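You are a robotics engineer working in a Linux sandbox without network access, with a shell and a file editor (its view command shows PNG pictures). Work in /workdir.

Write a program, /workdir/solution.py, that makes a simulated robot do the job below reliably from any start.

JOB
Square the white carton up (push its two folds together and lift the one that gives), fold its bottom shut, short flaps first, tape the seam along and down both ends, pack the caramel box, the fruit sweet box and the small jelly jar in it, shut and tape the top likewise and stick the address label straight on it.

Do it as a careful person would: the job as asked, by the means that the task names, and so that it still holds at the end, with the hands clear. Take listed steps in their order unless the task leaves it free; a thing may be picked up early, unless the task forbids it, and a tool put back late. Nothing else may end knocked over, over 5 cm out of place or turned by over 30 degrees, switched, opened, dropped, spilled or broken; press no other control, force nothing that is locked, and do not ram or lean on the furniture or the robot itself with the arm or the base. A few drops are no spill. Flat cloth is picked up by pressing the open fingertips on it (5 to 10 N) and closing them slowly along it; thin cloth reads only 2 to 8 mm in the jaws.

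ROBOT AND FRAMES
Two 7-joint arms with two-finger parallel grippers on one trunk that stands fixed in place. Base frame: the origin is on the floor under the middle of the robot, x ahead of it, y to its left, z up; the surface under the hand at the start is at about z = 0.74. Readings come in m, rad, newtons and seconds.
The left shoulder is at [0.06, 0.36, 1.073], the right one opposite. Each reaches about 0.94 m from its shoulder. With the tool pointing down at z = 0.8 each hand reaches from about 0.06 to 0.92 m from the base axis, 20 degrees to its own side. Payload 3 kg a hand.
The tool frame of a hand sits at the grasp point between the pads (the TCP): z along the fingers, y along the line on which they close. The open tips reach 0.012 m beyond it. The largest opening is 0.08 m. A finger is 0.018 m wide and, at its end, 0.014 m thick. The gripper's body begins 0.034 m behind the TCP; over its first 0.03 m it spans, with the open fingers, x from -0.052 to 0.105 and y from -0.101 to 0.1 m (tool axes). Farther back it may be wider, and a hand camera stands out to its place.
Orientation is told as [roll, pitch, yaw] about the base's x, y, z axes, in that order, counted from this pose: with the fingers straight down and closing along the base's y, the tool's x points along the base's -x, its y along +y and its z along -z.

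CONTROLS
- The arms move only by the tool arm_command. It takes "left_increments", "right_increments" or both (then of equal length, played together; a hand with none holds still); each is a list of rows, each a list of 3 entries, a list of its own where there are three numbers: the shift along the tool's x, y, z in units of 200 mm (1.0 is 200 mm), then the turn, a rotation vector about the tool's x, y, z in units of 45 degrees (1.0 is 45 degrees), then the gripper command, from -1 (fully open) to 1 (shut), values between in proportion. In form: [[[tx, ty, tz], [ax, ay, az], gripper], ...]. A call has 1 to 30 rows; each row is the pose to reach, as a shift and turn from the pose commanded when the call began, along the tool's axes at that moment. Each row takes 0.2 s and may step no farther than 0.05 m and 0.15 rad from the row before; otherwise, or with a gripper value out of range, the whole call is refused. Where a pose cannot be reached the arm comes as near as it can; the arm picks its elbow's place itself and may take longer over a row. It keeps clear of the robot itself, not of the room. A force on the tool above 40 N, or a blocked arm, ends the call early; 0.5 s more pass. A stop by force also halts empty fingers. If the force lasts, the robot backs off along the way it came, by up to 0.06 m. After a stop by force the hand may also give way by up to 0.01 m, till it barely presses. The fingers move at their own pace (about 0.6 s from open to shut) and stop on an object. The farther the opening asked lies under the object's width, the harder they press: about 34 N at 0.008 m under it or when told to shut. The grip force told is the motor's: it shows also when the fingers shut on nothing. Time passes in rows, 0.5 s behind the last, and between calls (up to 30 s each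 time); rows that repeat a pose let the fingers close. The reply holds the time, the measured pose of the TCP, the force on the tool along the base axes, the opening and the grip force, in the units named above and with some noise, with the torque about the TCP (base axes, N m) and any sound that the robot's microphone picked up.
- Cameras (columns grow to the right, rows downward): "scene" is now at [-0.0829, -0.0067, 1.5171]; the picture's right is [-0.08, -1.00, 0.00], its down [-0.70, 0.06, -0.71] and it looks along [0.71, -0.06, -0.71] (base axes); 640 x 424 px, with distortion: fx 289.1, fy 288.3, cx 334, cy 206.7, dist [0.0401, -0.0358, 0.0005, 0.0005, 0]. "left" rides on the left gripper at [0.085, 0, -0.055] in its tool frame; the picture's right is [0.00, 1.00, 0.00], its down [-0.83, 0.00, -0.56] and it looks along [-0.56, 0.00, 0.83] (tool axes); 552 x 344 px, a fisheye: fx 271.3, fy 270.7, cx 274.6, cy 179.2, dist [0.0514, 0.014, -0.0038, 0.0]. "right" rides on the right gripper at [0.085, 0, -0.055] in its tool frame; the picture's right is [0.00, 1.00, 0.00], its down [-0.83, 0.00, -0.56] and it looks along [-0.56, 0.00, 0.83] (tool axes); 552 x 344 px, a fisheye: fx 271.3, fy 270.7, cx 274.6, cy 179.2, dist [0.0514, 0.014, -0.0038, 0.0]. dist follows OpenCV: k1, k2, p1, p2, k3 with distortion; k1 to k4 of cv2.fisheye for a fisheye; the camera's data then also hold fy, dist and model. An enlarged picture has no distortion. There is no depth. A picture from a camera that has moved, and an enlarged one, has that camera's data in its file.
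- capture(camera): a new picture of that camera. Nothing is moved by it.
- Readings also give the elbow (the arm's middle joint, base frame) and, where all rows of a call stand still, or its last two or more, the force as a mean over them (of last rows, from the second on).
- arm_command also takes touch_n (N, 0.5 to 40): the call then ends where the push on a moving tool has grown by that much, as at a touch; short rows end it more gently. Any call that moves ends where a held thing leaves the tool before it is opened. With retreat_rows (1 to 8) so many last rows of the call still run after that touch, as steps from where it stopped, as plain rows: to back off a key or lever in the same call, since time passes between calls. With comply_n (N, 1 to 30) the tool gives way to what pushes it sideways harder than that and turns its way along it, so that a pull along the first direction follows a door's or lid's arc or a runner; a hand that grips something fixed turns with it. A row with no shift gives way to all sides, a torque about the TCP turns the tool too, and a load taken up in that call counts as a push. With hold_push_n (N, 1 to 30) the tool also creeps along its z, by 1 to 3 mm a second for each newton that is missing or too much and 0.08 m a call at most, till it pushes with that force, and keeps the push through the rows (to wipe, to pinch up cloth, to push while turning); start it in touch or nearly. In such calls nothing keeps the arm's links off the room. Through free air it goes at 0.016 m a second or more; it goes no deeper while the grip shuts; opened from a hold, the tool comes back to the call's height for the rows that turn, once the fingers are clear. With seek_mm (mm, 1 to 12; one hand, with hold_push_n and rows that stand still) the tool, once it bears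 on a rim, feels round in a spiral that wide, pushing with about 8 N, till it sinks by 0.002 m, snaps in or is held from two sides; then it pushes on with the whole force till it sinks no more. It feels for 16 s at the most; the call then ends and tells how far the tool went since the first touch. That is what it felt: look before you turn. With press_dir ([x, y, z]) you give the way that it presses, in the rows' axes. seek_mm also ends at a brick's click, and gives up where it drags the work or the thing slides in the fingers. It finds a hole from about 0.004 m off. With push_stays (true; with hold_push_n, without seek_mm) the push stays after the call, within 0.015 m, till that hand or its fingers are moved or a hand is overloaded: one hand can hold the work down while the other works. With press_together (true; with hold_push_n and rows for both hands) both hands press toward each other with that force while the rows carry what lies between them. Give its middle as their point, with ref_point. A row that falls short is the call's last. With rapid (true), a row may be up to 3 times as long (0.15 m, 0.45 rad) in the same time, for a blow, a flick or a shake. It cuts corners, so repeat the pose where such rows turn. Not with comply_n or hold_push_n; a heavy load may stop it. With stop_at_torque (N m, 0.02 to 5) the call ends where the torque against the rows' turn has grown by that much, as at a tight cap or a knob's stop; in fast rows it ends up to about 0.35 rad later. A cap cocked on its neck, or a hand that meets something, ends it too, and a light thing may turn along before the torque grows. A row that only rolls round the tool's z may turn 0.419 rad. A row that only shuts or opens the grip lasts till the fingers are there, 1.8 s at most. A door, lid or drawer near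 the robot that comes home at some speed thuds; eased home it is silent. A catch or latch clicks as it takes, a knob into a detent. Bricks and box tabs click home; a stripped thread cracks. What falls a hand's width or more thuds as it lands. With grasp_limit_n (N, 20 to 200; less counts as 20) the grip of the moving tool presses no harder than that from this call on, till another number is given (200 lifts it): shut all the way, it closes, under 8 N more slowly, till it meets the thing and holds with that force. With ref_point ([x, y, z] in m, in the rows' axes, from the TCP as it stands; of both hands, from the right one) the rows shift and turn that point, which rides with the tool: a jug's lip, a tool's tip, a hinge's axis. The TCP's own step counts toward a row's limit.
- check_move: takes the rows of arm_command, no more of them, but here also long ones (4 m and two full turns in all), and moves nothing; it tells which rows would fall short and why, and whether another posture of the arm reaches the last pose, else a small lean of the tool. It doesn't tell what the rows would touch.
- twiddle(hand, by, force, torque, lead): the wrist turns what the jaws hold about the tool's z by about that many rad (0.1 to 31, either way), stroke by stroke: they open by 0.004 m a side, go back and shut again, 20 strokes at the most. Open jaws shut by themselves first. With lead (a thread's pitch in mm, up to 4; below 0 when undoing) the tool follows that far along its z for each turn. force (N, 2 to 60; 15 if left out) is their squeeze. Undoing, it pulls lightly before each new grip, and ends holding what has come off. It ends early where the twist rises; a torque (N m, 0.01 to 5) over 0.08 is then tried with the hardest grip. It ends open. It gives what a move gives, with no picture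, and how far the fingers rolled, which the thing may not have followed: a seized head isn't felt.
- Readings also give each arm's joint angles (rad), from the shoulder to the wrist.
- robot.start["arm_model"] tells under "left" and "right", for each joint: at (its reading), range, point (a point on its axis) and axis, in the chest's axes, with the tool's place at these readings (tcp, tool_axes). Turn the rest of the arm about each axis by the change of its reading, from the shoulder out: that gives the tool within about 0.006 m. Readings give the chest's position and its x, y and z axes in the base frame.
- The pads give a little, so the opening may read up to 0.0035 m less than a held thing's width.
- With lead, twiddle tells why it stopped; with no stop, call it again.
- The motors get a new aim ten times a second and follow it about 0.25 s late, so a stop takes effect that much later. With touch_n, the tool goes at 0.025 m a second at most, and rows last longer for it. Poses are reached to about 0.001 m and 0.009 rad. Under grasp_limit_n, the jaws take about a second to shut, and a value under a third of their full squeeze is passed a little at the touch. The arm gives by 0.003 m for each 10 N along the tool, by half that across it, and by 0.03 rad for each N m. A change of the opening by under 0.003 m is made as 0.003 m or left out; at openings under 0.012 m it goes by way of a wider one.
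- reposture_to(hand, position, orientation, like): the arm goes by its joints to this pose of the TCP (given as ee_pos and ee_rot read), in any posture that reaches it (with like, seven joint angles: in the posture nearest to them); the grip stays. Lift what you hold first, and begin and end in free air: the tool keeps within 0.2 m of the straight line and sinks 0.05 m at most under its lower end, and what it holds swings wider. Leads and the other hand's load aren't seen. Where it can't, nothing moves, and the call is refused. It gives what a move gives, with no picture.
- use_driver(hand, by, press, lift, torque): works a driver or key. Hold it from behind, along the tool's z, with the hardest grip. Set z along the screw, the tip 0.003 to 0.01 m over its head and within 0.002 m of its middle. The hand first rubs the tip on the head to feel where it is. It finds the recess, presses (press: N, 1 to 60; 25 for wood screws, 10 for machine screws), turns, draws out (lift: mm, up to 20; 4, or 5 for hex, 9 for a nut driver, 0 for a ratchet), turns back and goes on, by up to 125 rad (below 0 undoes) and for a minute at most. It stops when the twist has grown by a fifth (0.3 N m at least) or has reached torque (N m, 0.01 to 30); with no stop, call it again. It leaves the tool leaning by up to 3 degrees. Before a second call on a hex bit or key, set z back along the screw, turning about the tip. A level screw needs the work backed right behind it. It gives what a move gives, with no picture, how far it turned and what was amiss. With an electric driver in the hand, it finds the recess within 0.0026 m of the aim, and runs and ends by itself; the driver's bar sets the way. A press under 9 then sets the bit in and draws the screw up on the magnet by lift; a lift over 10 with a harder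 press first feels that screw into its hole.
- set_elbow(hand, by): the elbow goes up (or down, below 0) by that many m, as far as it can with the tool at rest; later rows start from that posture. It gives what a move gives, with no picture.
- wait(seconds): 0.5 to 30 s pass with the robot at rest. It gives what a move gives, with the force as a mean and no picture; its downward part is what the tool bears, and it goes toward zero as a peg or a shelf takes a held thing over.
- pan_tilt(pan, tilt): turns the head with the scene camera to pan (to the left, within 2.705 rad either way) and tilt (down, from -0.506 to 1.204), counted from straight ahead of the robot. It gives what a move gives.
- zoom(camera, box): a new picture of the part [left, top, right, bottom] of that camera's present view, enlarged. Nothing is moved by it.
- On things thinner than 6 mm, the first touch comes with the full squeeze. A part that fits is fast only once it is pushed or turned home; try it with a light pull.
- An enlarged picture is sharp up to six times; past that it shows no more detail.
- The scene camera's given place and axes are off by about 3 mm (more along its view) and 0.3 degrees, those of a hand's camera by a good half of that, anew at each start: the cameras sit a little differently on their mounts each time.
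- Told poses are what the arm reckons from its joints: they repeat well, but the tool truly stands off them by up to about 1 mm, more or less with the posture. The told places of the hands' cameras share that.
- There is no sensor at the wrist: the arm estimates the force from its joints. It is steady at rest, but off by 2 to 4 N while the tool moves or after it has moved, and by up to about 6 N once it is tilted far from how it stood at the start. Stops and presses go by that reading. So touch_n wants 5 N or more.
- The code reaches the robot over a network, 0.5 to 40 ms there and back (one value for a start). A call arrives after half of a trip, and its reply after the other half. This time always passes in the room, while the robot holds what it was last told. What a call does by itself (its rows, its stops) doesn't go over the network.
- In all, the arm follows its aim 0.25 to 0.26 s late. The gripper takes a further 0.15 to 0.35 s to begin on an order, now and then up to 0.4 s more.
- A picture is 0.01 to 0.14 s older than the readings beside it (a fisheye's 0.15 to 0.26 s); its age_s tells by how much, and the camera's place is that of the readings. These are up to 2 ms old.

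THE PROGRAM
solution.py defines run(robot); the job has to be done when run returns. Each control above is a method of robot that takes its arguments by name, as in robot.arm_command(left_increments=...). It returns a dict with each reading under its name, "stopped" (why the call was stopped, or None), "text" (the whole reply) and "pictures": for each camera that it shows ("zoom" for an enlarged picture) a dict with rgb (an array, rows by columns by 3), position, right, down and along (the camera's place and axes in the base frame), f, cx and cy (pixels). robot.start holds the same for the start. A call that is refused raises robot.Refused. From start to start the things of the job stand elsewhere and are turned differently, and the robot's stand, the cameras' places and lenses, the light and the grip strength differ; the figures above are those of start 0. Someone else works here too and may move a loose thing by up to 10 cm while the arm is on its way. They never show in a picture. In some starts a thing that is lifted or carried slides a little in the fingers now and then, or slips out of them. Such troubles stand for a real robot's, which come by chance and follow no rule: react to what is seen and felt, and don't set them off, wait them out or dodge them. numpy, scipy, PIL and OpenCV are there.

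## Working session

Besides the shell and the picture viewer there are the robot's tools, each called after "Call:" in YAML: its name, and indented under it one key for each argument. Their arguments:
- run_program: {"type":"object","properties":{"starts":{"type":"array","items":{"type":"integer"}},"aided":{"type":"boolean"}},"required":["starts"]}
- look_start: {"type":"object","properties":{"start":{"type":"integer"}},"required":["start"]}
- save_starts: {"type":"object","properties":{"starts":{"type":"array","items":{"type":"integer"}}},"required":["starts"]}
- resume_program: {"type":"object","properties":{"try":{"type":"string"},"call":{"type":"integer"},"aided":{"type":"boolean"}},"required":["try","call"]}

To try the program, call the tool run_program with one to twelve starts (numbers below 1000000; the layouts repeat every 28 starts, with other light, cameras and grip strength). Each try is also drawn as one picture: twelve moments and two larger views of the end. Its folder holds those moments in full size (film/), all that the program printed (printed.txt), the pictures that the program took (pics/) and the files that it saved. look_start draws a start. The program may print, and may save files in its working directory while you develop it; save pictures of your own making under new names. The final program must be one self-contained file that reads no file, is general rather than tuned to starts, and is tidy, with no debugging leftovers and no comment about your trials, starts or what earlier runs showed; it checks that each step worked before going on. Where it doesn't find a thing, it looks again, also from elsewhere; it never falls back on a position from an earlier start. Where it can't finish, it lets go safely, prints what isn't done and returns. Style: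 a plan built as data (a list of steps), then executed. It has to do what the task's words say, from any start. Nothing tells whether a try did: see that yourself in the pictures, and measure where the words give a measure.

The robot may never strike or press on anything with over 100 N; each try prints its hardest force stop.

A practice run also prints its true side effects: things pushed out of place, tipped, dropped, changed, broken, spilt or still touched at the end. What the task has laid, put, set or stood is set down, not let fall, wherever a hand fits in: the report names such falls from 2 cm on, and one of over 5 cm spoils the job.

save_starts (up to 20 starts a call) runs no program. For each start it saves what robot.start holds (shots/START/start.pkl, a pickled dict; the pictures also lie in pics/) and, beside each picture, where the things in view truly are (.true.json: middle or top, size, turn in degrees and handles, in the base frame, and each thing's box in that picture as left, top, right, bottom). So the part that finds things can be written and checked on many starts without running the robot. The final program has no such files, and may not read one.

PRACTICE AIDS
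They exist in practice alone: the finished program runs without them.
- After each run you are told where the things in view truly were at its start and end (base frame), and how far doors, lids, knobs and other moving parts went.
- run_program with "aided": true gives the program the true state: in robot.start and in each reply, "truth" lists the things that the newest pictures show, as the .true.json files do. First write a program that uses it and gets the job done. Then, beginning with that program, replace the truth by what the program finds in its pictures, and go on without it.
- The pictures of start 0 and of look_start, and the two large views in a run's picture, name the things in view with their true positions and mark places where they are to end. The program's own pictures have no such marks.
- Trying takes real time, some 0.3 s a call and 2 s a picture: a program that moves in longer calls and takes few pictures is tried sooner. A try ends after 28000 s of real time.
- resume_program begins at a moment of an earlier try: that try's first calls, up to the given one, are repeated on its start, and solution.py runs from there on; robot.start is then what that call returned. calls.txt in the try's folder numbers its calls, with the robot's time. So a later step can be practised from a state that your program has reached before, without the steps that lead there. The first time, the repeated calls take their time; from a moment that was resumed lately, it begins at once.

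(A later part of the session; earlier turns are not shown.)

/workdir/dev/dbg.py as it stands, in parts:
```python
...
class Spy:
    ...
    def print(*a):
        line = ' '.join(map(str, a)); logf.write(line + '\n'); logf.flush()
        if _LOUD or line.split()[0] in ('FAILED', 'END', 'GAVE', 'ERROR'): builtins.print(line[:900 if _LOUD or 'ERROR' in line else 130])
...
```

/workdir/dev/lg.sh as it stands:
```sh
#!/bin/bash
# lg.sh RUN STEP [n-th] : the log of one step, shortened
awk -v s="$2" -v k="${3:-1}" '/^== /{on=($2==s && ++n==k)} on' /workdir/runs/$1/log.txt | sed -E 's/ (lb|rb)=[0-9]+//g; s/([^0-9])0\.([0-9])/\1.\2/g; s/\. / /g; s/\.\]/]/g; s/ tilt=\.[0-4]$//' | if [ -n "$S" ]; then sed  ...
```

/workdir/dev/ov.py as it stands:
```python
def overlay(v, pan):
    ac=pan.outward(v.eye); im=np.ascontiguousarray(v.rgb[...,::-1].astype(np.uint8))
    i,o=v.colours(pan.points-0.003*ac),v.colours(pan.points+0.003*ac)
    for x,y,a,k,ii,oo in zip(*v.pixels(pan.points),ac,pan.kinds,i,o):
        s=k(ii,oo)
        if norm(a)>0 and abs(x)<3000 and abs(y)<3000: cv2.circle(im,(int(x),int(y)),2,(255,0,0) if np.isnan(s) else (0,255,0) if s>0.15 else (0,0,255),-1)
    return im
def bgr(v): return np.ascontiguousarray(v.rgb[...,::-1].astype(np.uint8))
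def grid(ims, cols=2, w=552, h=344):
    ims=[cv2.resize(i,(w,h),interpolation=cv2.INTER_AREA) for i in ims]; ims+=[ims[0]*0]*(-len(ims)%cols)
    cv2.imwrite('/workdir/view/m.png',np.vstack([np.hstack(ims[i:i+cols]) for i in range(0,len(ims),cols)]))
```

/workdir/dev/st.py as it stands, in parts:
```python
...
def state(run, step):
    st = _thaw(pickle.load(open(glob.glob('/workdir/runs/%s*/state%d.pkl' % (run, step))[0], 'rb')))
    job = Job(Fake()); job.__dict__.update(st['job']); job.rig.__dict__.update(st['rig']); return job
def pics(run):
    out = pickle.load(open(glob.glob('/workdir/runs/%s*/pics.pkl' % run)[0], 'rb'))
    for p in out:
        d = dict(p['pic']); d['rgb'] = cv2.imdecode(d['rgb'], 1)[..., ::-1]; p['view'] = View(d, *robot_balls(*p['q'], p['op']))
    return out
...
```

```bash
cd /workdir && cat src/d_view.py && sed -n 1,200p src/b_arm.py | head -60
```

```text
# ---------------------------------------------------------------- pictures

class View:
    """A picture with its camera and the balls that cover the robot's own parts."""

    def __init__(self, picture, middles, radii):
        self.data = picture
        self.eye = np.array(picture['position'])
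        self.R = np.array([picture['right'], picture['down'], picture['along']])
        self.rgb = np.asarray(picture['rgb'], np.float32)
        outside = norm(middles - self.eye) > radii + 0.01
        self.middles, self.radii = middles[outside] - self.eye, radii[outside]

    def pixels(self, points):
        local = (points - self.eye) @ self.R.T
        x, y = np.moveaxis(local[..., :2] / np.maximum(local[..., 2:], 1e-3), -1, 0)
        r2 = x * x + y * y + 1e-12
        k = self.data.get('dist')
        if self.data.get('model') == 'fisheye':
            t = np.arctan(np.sqrt(r2))
            x, y = np.array([x, y]) * t * np.polyval([*k[::-1], 1], t * t) / np.sqrt(r2)
        elif k is not None:
            scale = np.polyval([k[4], k[1], k[0], 1], np.minimum(r2, 2.2))
            x, y = (x * scale + 2 * k[2] * x * y + k[3] * (r2 + 2 * x * x),
                    y * scale + 2 * k[3] * x * y + k[2] * (r2 + 2 * y * y))
        return self.data['cx'] + self.data['f'] * x, self.data['cy'] + self.data.get('fy', self.data['f']) * y

    def hidden(self, points):
        rays = (points - self.eye).astype(np.float32)
        far = norm(rays)
        hit = np.zeros(far.shape, bool)
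        for middle, radius in zip(self.middles.astype(np.float32), self.radii):
            depth = rays @ middle / far
            hit |= (depth > np.sqrt(middle @ middle - radius ** 2)) & (depth < far)
        return hit

    def colours(self, points):
        """The colour in which each point shows; not a number outside the picture or behind the robot."""
        x, y = self.pixels(points)
        rgb = np.stack([ndimage.map_coordinates(self.rgb[..., i], [y, x], order=1, cval=np.nan) for i in range(3)], -1)
        rgb[self.hidden(points)] = np.nan
        return rgb


def plane(box, size):
    """A grid of points over the top of a box."""
    a, b = (np.arange(-h, h + size / 2, size) for h in box.half[:2])
    return box.at(0, 0, box.half[2]) + a[:, None, None] * box.R[:, 0] + b[:, None] * box.R[:, 1]


def ramp(value, low, high):
    return np.clip((value - low) / (high - low), 0, 1)


def tint(rgb, a, b):
    """How much stronger one channel is than another."""
    return np.log((rgb[..., a] + 6) / (rgb[..., b] + 6))


def green(rgb):
    return 1.0 * (tint(rgb, 1, 0) > 0.05)


def ochre(rgb):
    return (tint(rgb, 1, 2) - tint(rgb, 0, 1) > 0.2) * (tint(rgb, 0, 1) > 0.05) - green(rgb)


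def yellower(inside, outside):
    return tint(outside, 1, 2) - tint(outside, 0, 1) - tint(inside, 1, 2) + tint(inside, 0, 1)


def greener(inside, outside):
    return tint(outside, 1, 0) - tint(inside, 1, 0)


# How well the colours inside and outside of an edge suit each kind of edge, from 0 to 1.

def any_edge(inside, outside):
    return ramp(norm(np.log((inside + 10) / (outside + 10))), 0.08, 0.45)


def white_edge(inside, outside):
    return ramp(np.log((inside[..., 2] + 10) / (outside[..., 2] + 10)), 0.05, 0.35) * ramp(tint(inside, 0, 2), 0.5, 0.3)


def glare_edge(inside, outside):
    return ramp(np.log((inside.mean(-1) + 10) / (outside.mean(-1) + 10)), 0.03, 0.18) * ramp(inside.mean(-1), 190, 220)


def yellow_rim(inside, outside):
    return white_edge(inside, outside) * ramp(greener(inside, outside), 0.05, 0.01) * ramp(yellower(inside, outside), 0.03, 0.2)


def yellow_glare(inside, outside):
    return glare_edge(inside, outside) * ramp(greener(inside, outside), 0.05, 0.01)


def green_rim(inside, outside):
    return white_edge(inside, outside) * ramp(greener(inside, outside), -0.02, 0.08)


def green_glare(inside, outside):
    return glare_edge(inside, outside) * np.maximum(ramp(yellower(inside, outside), 0.25, 0.1), ramp(greener(inside, outside), 0, 0.08))


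def dark_rim(inside, outside):
    return ramp(np.log((inside[..., 0] + 10) / (outside[..., 0] + 10)), 0.2, 0.7) * ramp(tint(outside, 0, 2), 0.25, 0.05)


def red_edge(inside, outside):
    return ramp(tint(inside, 0, 1) - tint(outside, 0, 1), 0.05, 0.3) * ramp(tint(inside, 0, 1), 0.55, 0.8)


def gold_edge(inside, outside):
    gold = ramp(tint(inside, 1, 2) - tint(inside, 0, 1), 0.0, 0.2) * ramp(tint(inside, 0, 1), 0.5, 0.38)
    return any_edge(inside, outside) * np.maximum(gold, ramp(inside[..., 0], 205, 230))


def grey_edge(inside, outside):
    return any_edge(inside, outside) * ramp(tint(inside, 0, 2), 0.35, 0.2)


def wood_edge(inside, outside):
    return any_edge(inside, outside) * ramp(tint(inside, 0, 2), 0.1, 0.25)


class Outline:
    """Points on the edges of a thing, each with its way along the edge, its way outward and its kind of edge."""

    def __init__(self, *parts):
        self.points, self.along, self.out, self.kinds = (np.concatenate(column) for column in zip(*parts))

    def moved(self, pose):
        return Outline((self.points @ pose.R.T + pose.p, self.along @ pose.R.T, self.out @ pose.R.T, self.kinds))

    def outward(self, eye):
        """For each point, the way across the edge and out of the thing as it is seen from the eye."""
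        across = unit(np.cross(self.along, self.points - eye))
        return across * np.sign((across * self.out).sum(1, keepdims=True))


class Panels:
    """The outline of white panels, each given by a corner and two sides."""

    def __init__(self, panels):
        self.panels = np.array(panels)
        corner, a, b = self.panels.transpose(1, 0, 2)
        starts, sides = np.vstack([corner, corner + b, corner, corner + a]), np.vstack([a, a, b, b])
        self.points = (starts[:, None] + np.linspace(0.1, 0.9, 8)[:, None] * sides[:, None]).reshape(-1, 3)
        self.along = np.repeat(sides, 8, 0)
        self.kinds = [white_edge] * len(self.points)

    def covers(self, eye, points):
        corner, a, b = self.panels.transpose(1, 0, 2)
        depth, s, t = np.linalg.inv(np.stack([corner - eye, a, b], 2)).transpose(1, 0, 2) @ (points - eye).T
        return ((s > 0) & (s < depth) & (t > 0) & (t < depth)).any(0)[:, None]

    def outward(self, eye):
        """As for an outline, but nought where a panel lies on both sides of the edge."""
        across = unit(np.cross(self.along, self.points - eye))
        return across * (1.0 * self.covers(eye, self.points - 0.003 * across) - self.covers(eye, self.points + 0.003 * across))


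def edges(corners, kind, spacing=0.008, closed=True):
    """Part of an outline: level edges that run anticlockwise."""
    corners = np.array(corners, float)
    points, along = [], []
    for a, b in zip(corners, np.roll(corners, -1, 0)[:None if closed else -1]):
        count = max(1, round(norm(b - a) / spacing))
        points += [a + (b - a) * (i + 0.5) / count for i in range(count)]
        along += [unit(b - a)] * count
    return points, along, np.cross(along, Z), [kind] * len(points)


def oblong(a, b, z, x=0.0, y=0.0):
    return [(x + a, y - b, z), (x + a, y + b, z), (x - a, y + b, z), (x - a, y - b, z)]


def circle(radius, z, x=0.0, y=0.0):
    return [(x + radius * cos(a), y + radius * sin(a), z) for a in range(0, 360, 15)]


def spot(view, outline, area, yaws, cell=0.003, skip=()):
    """The best place (x, y, yaw) for an outline within an area, and how well it suits there."""
    margin = int(norm(outline.points[:, :2]).max() / cell) + 2
    level = TABLE + outline.points[:, 2].mean()
    grid = plane(Box((*area.c[:2], level), area.R, (*(area.half[:2] + margin * cell), 0)), cell)
    rgb = view.colours(grid)
    for box, level in product(skip, (0, 0.95)):
        height = box.c[2] + level * box.half[2]
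        rgb[distance([box], view.eye + (grid - view.eye) * (height - view.eye[2]) / (grid[..., 2:] - view.eye[2])) < 0] = np.nan
    shifted = [cv2.warpAffine(rgb, np.float32([[1, 0, 1.2 * sin(a)], [0, 1, 1.2 * cos(a)]]), rgb.shape[1::-1])
               for a in range(0, 360, 30)]
    suits = {kind: [cv2.blur(cv2.dilate(np.nan_to_num(kind(shifted[k], shifted[k - 6])), np.ones((2, 2))), (2, 2), anchor=(0, 0))
                    for k in range(12)] for kind in set(outline.kinds)}
    rows, columns = np.array(grid.shape[:2]) - 2 * margin
    best = (-1, None)
    for yaw in yaws:
        R = area.R.T @ turn(Z, yaw)
        total = np.zeros((rows, columns), np.float32)
        for point, out, kind in zip(outline.points @ R.T, outline.out @ R.T, outline.kinds):
            i, j = np.round(point[:2] / cell).astype(int) + margin
            total += suits[kind][round(heading(out) / 30)][i:i + rows, j:j + columns]
        i, j = np.unravel_index(total.argmax(), total.shape)
        if total[i, j] > best[0]:
            best = total[i, j], vec(*grid[i + margin, j + margin, :2], yaw)
    return best[1], best[0] / len(outline.points)


def hunt(view, model, guess):
    """The place (x, y, yaw) near the guess at which a model of panels suits best."""
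    shifts = vec(*product(steps(-0.15, 0.15, 0.012), steps(-0.15, 0.15, 0.012), [0]))
    best = (-1, None)
    for yaw in guess[2] + steps(-48, 48, 6):
        panels = model(*guess[:2], yaw, *guess[3:])
        across = 0.008 * panels.outward(view.eye)
        rim = norm(across) > 0
        inside, outside = (view.colours(shifts[:, None] + (panels.points + side * across)[rim]) for side in (-1, 1))
        scores = np.nan_to_num(white_edge(inside, outside), nan=0.3).mean(1)
        if scores.max() > best[0]:
            best = scores.max(), vec(*(guess[:2] + shifts[scores.argmax(), :2]), yaw)
    return best[1]


def fit(views, model, guess, doubt, reach=0.008):
    """The numbers that lay the model's outline on the edges in the views, and the share of it that is found."""
    values = guess = np.array(guess, float)
    for span in (reach, reach / 2, 0.003):
        outline, marks, seen = model(*values), [], 0
        for view in views:
            across = outline.outward(view.eye)
            pixel = np.median(norm(outline.points - view.eye)) / view.data['f']
            offsets = np.arange(-span - pixel, span + 1.01 * pixel, pixel / 4)
            rgb = view.colours(outline.points[:, None] + offsets[:, None] * across[:, None])
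            inside, outside, offsets = rgb[:, :-8], rgb[:, 8:], offsets[4:-4]
            strength = norm(inside - outside)
            shown = np.isfinite(strength).all(1) & (norm(across) > 0)
            suits = np.array([kind(i, o) for kind, i, o in zip(outline.kinds, inside, outside)])
            strength = np.nan_to_num(strength * (ndimage.maximum_filter1d(np.nan_to_num(suits), 7) > 0.15))
            pick = (strength * np.exp(-0.5 * (offsets / span) ** 2)).argmax(1)
            good = shown & (strength.max(1) > 8)
            marks.append((good, (outline.points + offsets[pick, None] * across)[good], across[good]))
            seen += shown.sum()

        def misses(values):
            points = model(*values).points
            return np.hstack([((points[good] - mark) * across).sum(1) / 0.0008 for good, mark, across in marks])

        values = least_squares(lambda v: np.hstack([misses(v), (v - guess) / doubt]), values, loss='cauchy', x_scale=doubt).x
    return values, (np.abs(misses(values)) < 2.5).sum() / max(seen, 0.4 * len(outline.points))


# ---------------------------------------------------------------- arm model
# The links are those of the right arm; the left arm is its mirror image.

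LINKS = [(0, 0, 0), (0, 0, -1), (0, 0.316, 1), (0.0825, 0, 1), (-0.0825, 0.384, -1), (0, 0, 1), (0.088, 0, 1)]
Q_LOW = vec(-2.862, -1.728, -2.862, 0.47, -2.862, -0.576, -3.648)
Q_HIGH = vec(2.862, 1.728, 2.862, 3.037, 2.862, 3.124, 2.077)
Q_SIGN = vec(1, 1, 1, -1, 1, -1, 1)
Q_ZERO = vec(0, 0, 0, 0, 0, np.pi, 0)
Q_EASY = vec(0.2, 0.3, 0.1, 1.9, 0.0, 1.1, -0.3)
SHOULDER = vec(0.06, -0.36, 1.0732)
FLIP = {'left': vec(1, -1, 1), 'right': vec(1, 1, 1)}

# Balls that cover the arm: link, middle in its frame, radius.
ARM_BALLS = [(0, 0, 0, -0.25, 0.1), (0, 0, 0, -0.13, 0.075), (0, 0, -0.06, 0, 0.085), (0, 0, 0.06, 0, 0.085),
             (2, 0, 0, -0.2, 0.065), (2, 0, 0, -0.1, 0.06), (2, 0.08, 0.06, 0, 0.06), (3, 0, 0, 0.06, 0.06),
             (3, 0, 0, 0, 0.06), (3, -0.08, 0.08, 0, 0.06), (4, 0, 0, -0.22, 0.06), (4, 0, 0.045, -0.17, 0.05),
             (4, 0, 0.08, -0.11, 0.035), (4, 0, 0.09, -0.06, 0.035), (4, 0, 0.07, 0, 0.056), (5, 0, 0, 0, 0.052),
             (5, 0.045, 0.02, 0, 0.055), (5, 0.088, 0.035, 0, 0.048), (5, 0.088, -0.01, 0, 0.05),
             (6, 0, 0, 0.075, 0.046), (6, 0.04, 0.04, 0.08, 0.03)]
HAND_BALLS = np.array(
    [(x, y, z, 0.016) for y in np.linspace(-0.086, 0.086, 7)
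     for x, z in ((-0.008, -0.05), (0.008, -0.05), (-0.016, -0.085), (0.016, -0.085))]
    + [(0.085, 0, -0.057, 0.021), (0.055, 0, -0.08, 0.012), (-0.04, 0, -0.055, 0.015), (-0.04, 0, -0.075, 0.015)])
FOOT = 4        # the first balls stand on the trunk
WRIST = 14      # the first ball of the wrist
FLANGE = 17     # the first ball that stays with the tool in any posture


def chain(Q):
    """Origins and axes of the seven links and the tool, for each row of joint angles."""
    n = len(Q)
    p, R = np.tile(SHOULDER, (n, 1)), np.tile(np.eye(3), (n, 1, 1))
    ps, Rs = [], []
    for (a, d, s), t in zip(LINKS, (Q_ZERO + Q_SIGN * Q).T):
        x, y, z = R[..., 0], R[..., 1], R[..., 2]
        if s:
            y, z = s * z, -s * y
        c, sn = np.cos(t)[:, None], np.sin(t)[:, None]
        p, R = p + a * x + d * z, np.stack([c * x + sn * y, c * y - sn * x, z], -1)
        ps.append(p)
        Rs.append(R)
    return np.stack(ps + [p + 0.207 * R[..., 2]], 1), np.stack(Rs + [R * vec(-1, -1, 1)], 1)


def tool_pose(hand, q):
    p, R = chain(q[None])
    f = FLIP[hand]
    return Pose(p[0, 7] * f, R[0, 7] * np.outer(f, f))


def jacobian(p, R):
    z = R[:, :7, :, 2] * Q_SIGN[:, None]
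    return np.concatenate([np.cross(z, p[:, 7:] - p[:, :7]), 0.3 * z], 2)


def slack(Q):
    return np.minimum(Q - Q_LOW, Q_HIGH - Q).min(-1)


def solve(hand, pose, Q, rounds=6):
```

```bash
cd /workdir && grep -l "SLIP.*red tape gun\|slipped out" runs/0[789]*/log.txt | wc -l; ls -d runs/0[789]*_start* | wc -l; for f in runs/0[789]*/log.txt; do awk -v f=$f '/^== /{step=$2" "$3" "$4" "$5} /STOP.*left the|NOTE.*left the|slipped out/{print f, step, substr($0,1,110)}' $f; done | sed 's/runs\///; s/\/log.txt//' | head -60
```

```text
30
77
078_start34 11 tape the bottom   STOP #180 stopped (right hand): the held thing left the tool; the commanded pose is now the measured one
078_start42 2 set the goods   STOP #17 stopped in row 7 (left hand): the held thing left the tool; the commanded pose is now the measured 
078_start45 2 set the goods   STOP #31 stopped (left hand): the held thing left the tool; the commanded pose is now the measured one
087_start40 3 set the tape   STOP #82 stopped in row 11 (right hand): the held thing left the tool; the commanded pose is now the measure
087_start55 2 set the goods   STOP #112 stopped (left hand): the held thing left the tool; the commanded pose is now the measured one
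087_start59 16 pack the caramel   STOP #309 stopped in row 10 (left hand): the held thing left the tool; the commanded pose is now the measure
088_start55 16 pack the caramel   STOP #314 stopped (left hand): the held thing left the tool; the commanded pose is now the measured one
088_start63 2 set the goods   STOP #31 stopped in row 7 (left hand): the held thing left the tool; the commanded pose is now the measured 
088_start63 2 set the goods   STOP #42 stopped (left hand): the held thing left the tool; the commanded pose is now the measured one
088_start63 2 set the goods   STOP #62 stopped in row 6 (left hand): the held thing left the tool; the commanded pose is now the measured 
088_start66 2 set the goods   STOP #32 stopped (left hand): the held thing left the tool; the commanded pose is now the measured one
088_start68 2 set the goods   STOP #42 stopped (left hand): the held thing left the tool; the commanded pose is now the measured one
088_start68 16 pack the caramel   STOP #338 stopped in row 11 (left hand): the held thing left the tool; the commanded pose is now the measure
089_start71 2 set the goods   STOP #48 stopped (left hand): the held thing left the tool; the commanded pose is now the measured one
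089_start77 3 set the tape   STOP #80 stopped (right hand): the held thing left the tool; the commanded pose is now the measured one
089_start77 22 tape the top   STOP #491 stopped (right hand): the held thing left the tool; the commanded pose is now the measured one
089_start78 17 pack the fruit   STOP #334 stopped in row 6 (left hand): the held thing left the tool; the commanded pose is now the measured
089_start79 2 set the goods   STOP #33 stopped in row 8 (left hand): the held thing left the tool; the commanded pose is now the measured 
089_start79 2 set the goods   STOP #56 stopped in row 5 (left hand): the held thing left the tool; the commanded pose is now the measured 
089_start79 23 put the tape   STOP #455 stopped in row 14 (right hand): the held thing left the tool; the commanded pose is now the measur
089_start81 17 pack the fruit   STOP #321 stopped in row 6 (left hand): the held thing left the tool; the commanded pose is now the measured
089_start81 17 pack the fruit   STOP #336 stopped (left hand): the held thing left the tool; the commanded pose is now the measured one
092_start84 23 put the tape   STOP #450 stopped in row 8 (right hand): the held thing left the tool; the commanded pose is now the measure
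092_start86 16 pack the caramel   STOP #331 stopped in row 6 (left hand): the held thing left the tool; the commanded pose is now the measured
092_start89 17 pack the fruit   STOP #332 stopped in row 5 (left hand): the held thing left the tool; the commanded pose is now the measured
092_start90 2 set the goods   STOP #30 stopped in row 5 (left hand): the held thing left the tool; the commanded pose is now the measured 
092_start92 11 tape the bottom   STOP #184 stopped (right hand): the held thing left the tool; the commanded pose is now the measured one
092_start94 2 set the goods   STOP #30 stopped in row 6 (left hand): the held thing left the tool; the commanded pose is now the measured 
```

```bash
cd /workdir && cat dev/st.py && cat dev/ed.py && cat dev/dry.sh && S=1 W=170 dev/lg.sh 092_start91 10 | head -30; grep -h "^16[4-9] " runs/092_start91/calls.txt | cut -c1-200; grep -h "find tape gun" runs/08[4789]*/log.txt runs/092*/log.txt | awk '{for(i=1;i<=NF;i++) if($i=="ERR"){print $(i-2), $(i-1), $(i+1)}}' | sort -n | head -50 | tr '\n' ';'
```

```text
exec(open('/workdir/dev/fake.py').read())
exec(open('/workdir/dev/dbg.py').read())
Job.log = lambda *a: None
def state(run, step):
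    st = _thaw(pickle.load(open(glob.glob('/workdir/runs/%s*/state%d.pkl' % (run, step))[0], 'rb')))
    job = Job(Fake()); job.__dict__.update(st['job']); job.rig.__dict__.update(st['rig']); return job
def pics(run):
    out = pickle.load(open(glob.glob('/workdir/runs/%s*/pics.pkl' % run)[0], 'rb'))
    for p in out:
        d = dict(p['pic']); d['rgb'] = cv2.imdecode(d['rgb'], 1)[..., ::-1]; p['view'] = View(d, *robot_balls(*p['q'], p['op']))
    return out
L = pickle.load(open('/workdir/dev/layouts.pkl', 'rb'))
def mkjob(s):
    job = Job(Fake())
    for n, p in L[s].items(): job.note({'gun': 'tape gun'}.get(n, n), p)
    job.gun_home = job.places['tape gun']; return job
exec(open('/workdir/dev/ov.py').read())
def by_layout(step):
    d = {}
    for f in sorted(glob.glob('/workdir/runs/*/state%d.pkl' % step)):
        r = f.split('/')[-2]
        if r >= '078': d[int(r.split('start')[1]) % 28] = r
    return dict(sorted(d.items()))
def _f(f): return '/workdir/' + (f if '/' in f else 'src/%s.py' % f)
def sub(f,*pairs):
    f=_f(f); s=open(f).read()
    for a,b in zip(pairs[::2],pairs[1::2]):
        assert a in s,(f,a)
        s=s.replace(a,b)
    open(f,'w').write(s)
def cut(f,a,b,new):
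    f=_f(f); s=open(f).read(); i=s.index(a); j=s.index(b,i+1) if b else len(s)
    open(f,'w').write(s[:i]+new+s[j:])
#!/bin/bash
cd /workdir; export OMP_NUM_THREADS=1; echo "$@" | tr ' ' '\n' | xargs -P2 -n1 python3 dev/dry.py 2>&1 | grep -v '^    ' | tail -40 | sort -un | cut -c1-260
== 10 take the tape gun #157 t=388 real 672
  find tape gun [ .775 -.24  10.28 ] .51 .87 ERR -2,-2/.3
  STOP #167 stopped in row 17 (right hand): the force on the tool passed its limit at 40 N (the readings are from after the stop); the commanded pose is now the measured 
  !MOVED #169 red tape gun [ .778 -.238  .769] [.803, -.215, .769] 4.0 0
  find tape gun [ .802 -.217  4.613] .58 .91 ERR -1,-2/.6
  find tape gun [ .803 -.211  4.503] .90 .95 ERR -0,4/.5
#180 grasp .022 F [-2 -1 1] [-2 1 1] fb=43
164 401.4 s arm_command
165 401.4 s capture
166 403.8 s arm_command
167 407.8 s arm_command
168 409.1 s arm_command
169 412.0 s arm_command
0.13 0.28 -26,-9/-1.2;0.21 0.21 -19,-6/-5.2;0.21 0.22 -20,8/-1.6;0.21 0.27 -23,7/0.0;0.22 0.23 -17,-10/-1.5;0.22 0.23 -18,-10/-1.6;0.22 0.26 -17,-9/-2.1;0.27 0.57 -7,83/-21.1;0.27 0.57 -8,82/-23.6;0.28 0.57 5,76/-24.4;0.28 0.59 -2,80/-23.7;0.28 0.64 0,82/-21.9;0.31 0.36 12,12/-5.9;0.32 0.29 10,15/-2.9;0.32 0.38 12,12/-5.6;0.33 0.27 10,15/-2.8;0.33 0.31 12,12/-5.7;0.34 0.67 -15,69/-12.2;0.34 0.69 -15,73/-12.6;0.34 0.71 -14,72/-12.9;0.34 0.71 -15,73/-12.4;0.35 0.67 -15,74/-11.5;0.39 0.35 -162,263/86.4;0.39 0.37 -162,262/86.3;0.41 0.28 9,0/-4.0;0.42 0.30 19,5/-0.7;0.42 0.35 19,6/-0.5;0.49 0.72 -1,-2/0.9;0.49 0.77 -0,-2/1.4;0.51 0.40 1,-15/2.1;0.51 0.42 -0,-14/2.1;0.51 0.43 1,-15/2.1;0.51 0.87 -2,-2/0.3;0.51 0.90 -2,3/0.0;0.52 0.38 -2,-14/2.6;0.52 0.40 1,-14/2.2;0.52 0.90 -2,2/0.6;0.52 0.90 -3,1/0.0;0.52 0.90 -4,1/-0.1;0.52 0.90 -6,-1/-0.4;0.53 0.90 -4,2/0.1;0.53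 0.90 2,4/0.1;0.53 0.91 -2,-0/-0.8;0.53 0.91 -2,0/1.0;0.53 0.94 -2,1/1.0;0.54 0.42 24,296/-88.5;0.54 0.66 1,-0/-0.7;0.54 0.73 -1,-1/0.8;0.54 0.88 -0,-0/-0.4;0.54 0.91 -1,0/-0.4;
```

```bash
cd /workdir && grep -h "^1\(5[7-9]\|6[0-9]\|7[0-9]\|8[0-1]\) " runs/092_start91/calls.txt | cut -c1-100 | tr '\n' ';'; grep -h "places\|benches" runs/092_start91/log.txt | head; cat > /tmp/a.py <<'E'
exec(open('/workdir/dev/st.py').read())
P=[p for p in pics('092_start91') if 157<p['n']<182]
for p in P: print(p['n'],p['cam'],np.round(p['rep']['right_ee_pos'],3),p['T']['red tape gun']['centre'],p['T']['red tape gun']['yaw'],p['T']['label feeder']['centre'],p['T']['label feeder']['yaw'],p['T']['label feeder'].get('size'))
job=state('092_start91',10); print(job.places['tape gun'],job.places['label'],job.layout.berth,job.layout.home)
grid([bgr(p['view']) for p in P],2)
E
grep -n "def grid\|def bgr\|def overlay" dev/ov.py; export OMP_NUM_THREADS=1; python3 /tmp/a.py
```

```text
157 387.5 s arm_command;158 390.0 s reposture_to;159 391.7 s reposture_to;160 393.4 s reposture_to;161 395.8 s reposture_to;162 397.4 s reposture_to;163 399.3 s reposture_to;164 401.4 s arm_command;165 401.4 s capture;166 403.8 s arm_command;167 407.8 s arm_command;168 409.1 s arm_command;169 412.0 s arm_command;170 414.1 s arm_command;171 415.5 s reposture_to;172 415.5 s capture;173 418.1 s reposture_to;174 420.7 s reposture_to;175 421.8 s arm_command;176 421.9 s capture;177 423.3 s arm_command;178 425.2 s arm_command;179 428.8 s arm_command;180 429.9 s arm_command;181 432.6 s arm_command;#7 benches 10.9 2.5 F [-1. 2. 1.] [1. 1. 1.]
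#7 places [-0.08 0.07 0. ] [ 0.64 0.11 -53. ] [0.01 0.02] F [-1. 2. 1.] [1. 1. 1.]
#482 benches (1, 30) F [-2. -0. 0.] [-1. 2. -4.]
1:def overlay(v, pan):
8:def bgr(v): return np.ascontiguousarray(v.rgb[...,::-1].astype(np.uint8))
9:def grid(ims, cols=2, w=552, h=344):
165 right [ 0.828 -0.227  0.966] [0.777, -0.238, 0.769] 10.0 [0.762, -0.42, 0.777] -103.0 [0.12, 0.118, 0.075]
172 right [ 0.839 -0.206  0.966] [0.803, -0.215, 0.769] 4.0 [0.762, -0.42, 0.777] -103.0 [0.12, 0.118, 0.075]
176 right [ 0.741 -0.239  0.867] [0.803, -0.215, 0.769] 4.0 [0.762, -0.42, 0.777] -103.0 [0.12, 0.118, 0.075]
[ 0.792  -0.2372  4.6227] [  0.7486  -0.4221 -12.8191] [ 0.802  -0.2172  4.6227] [ 0.792  -0.2372  4.6227]
```

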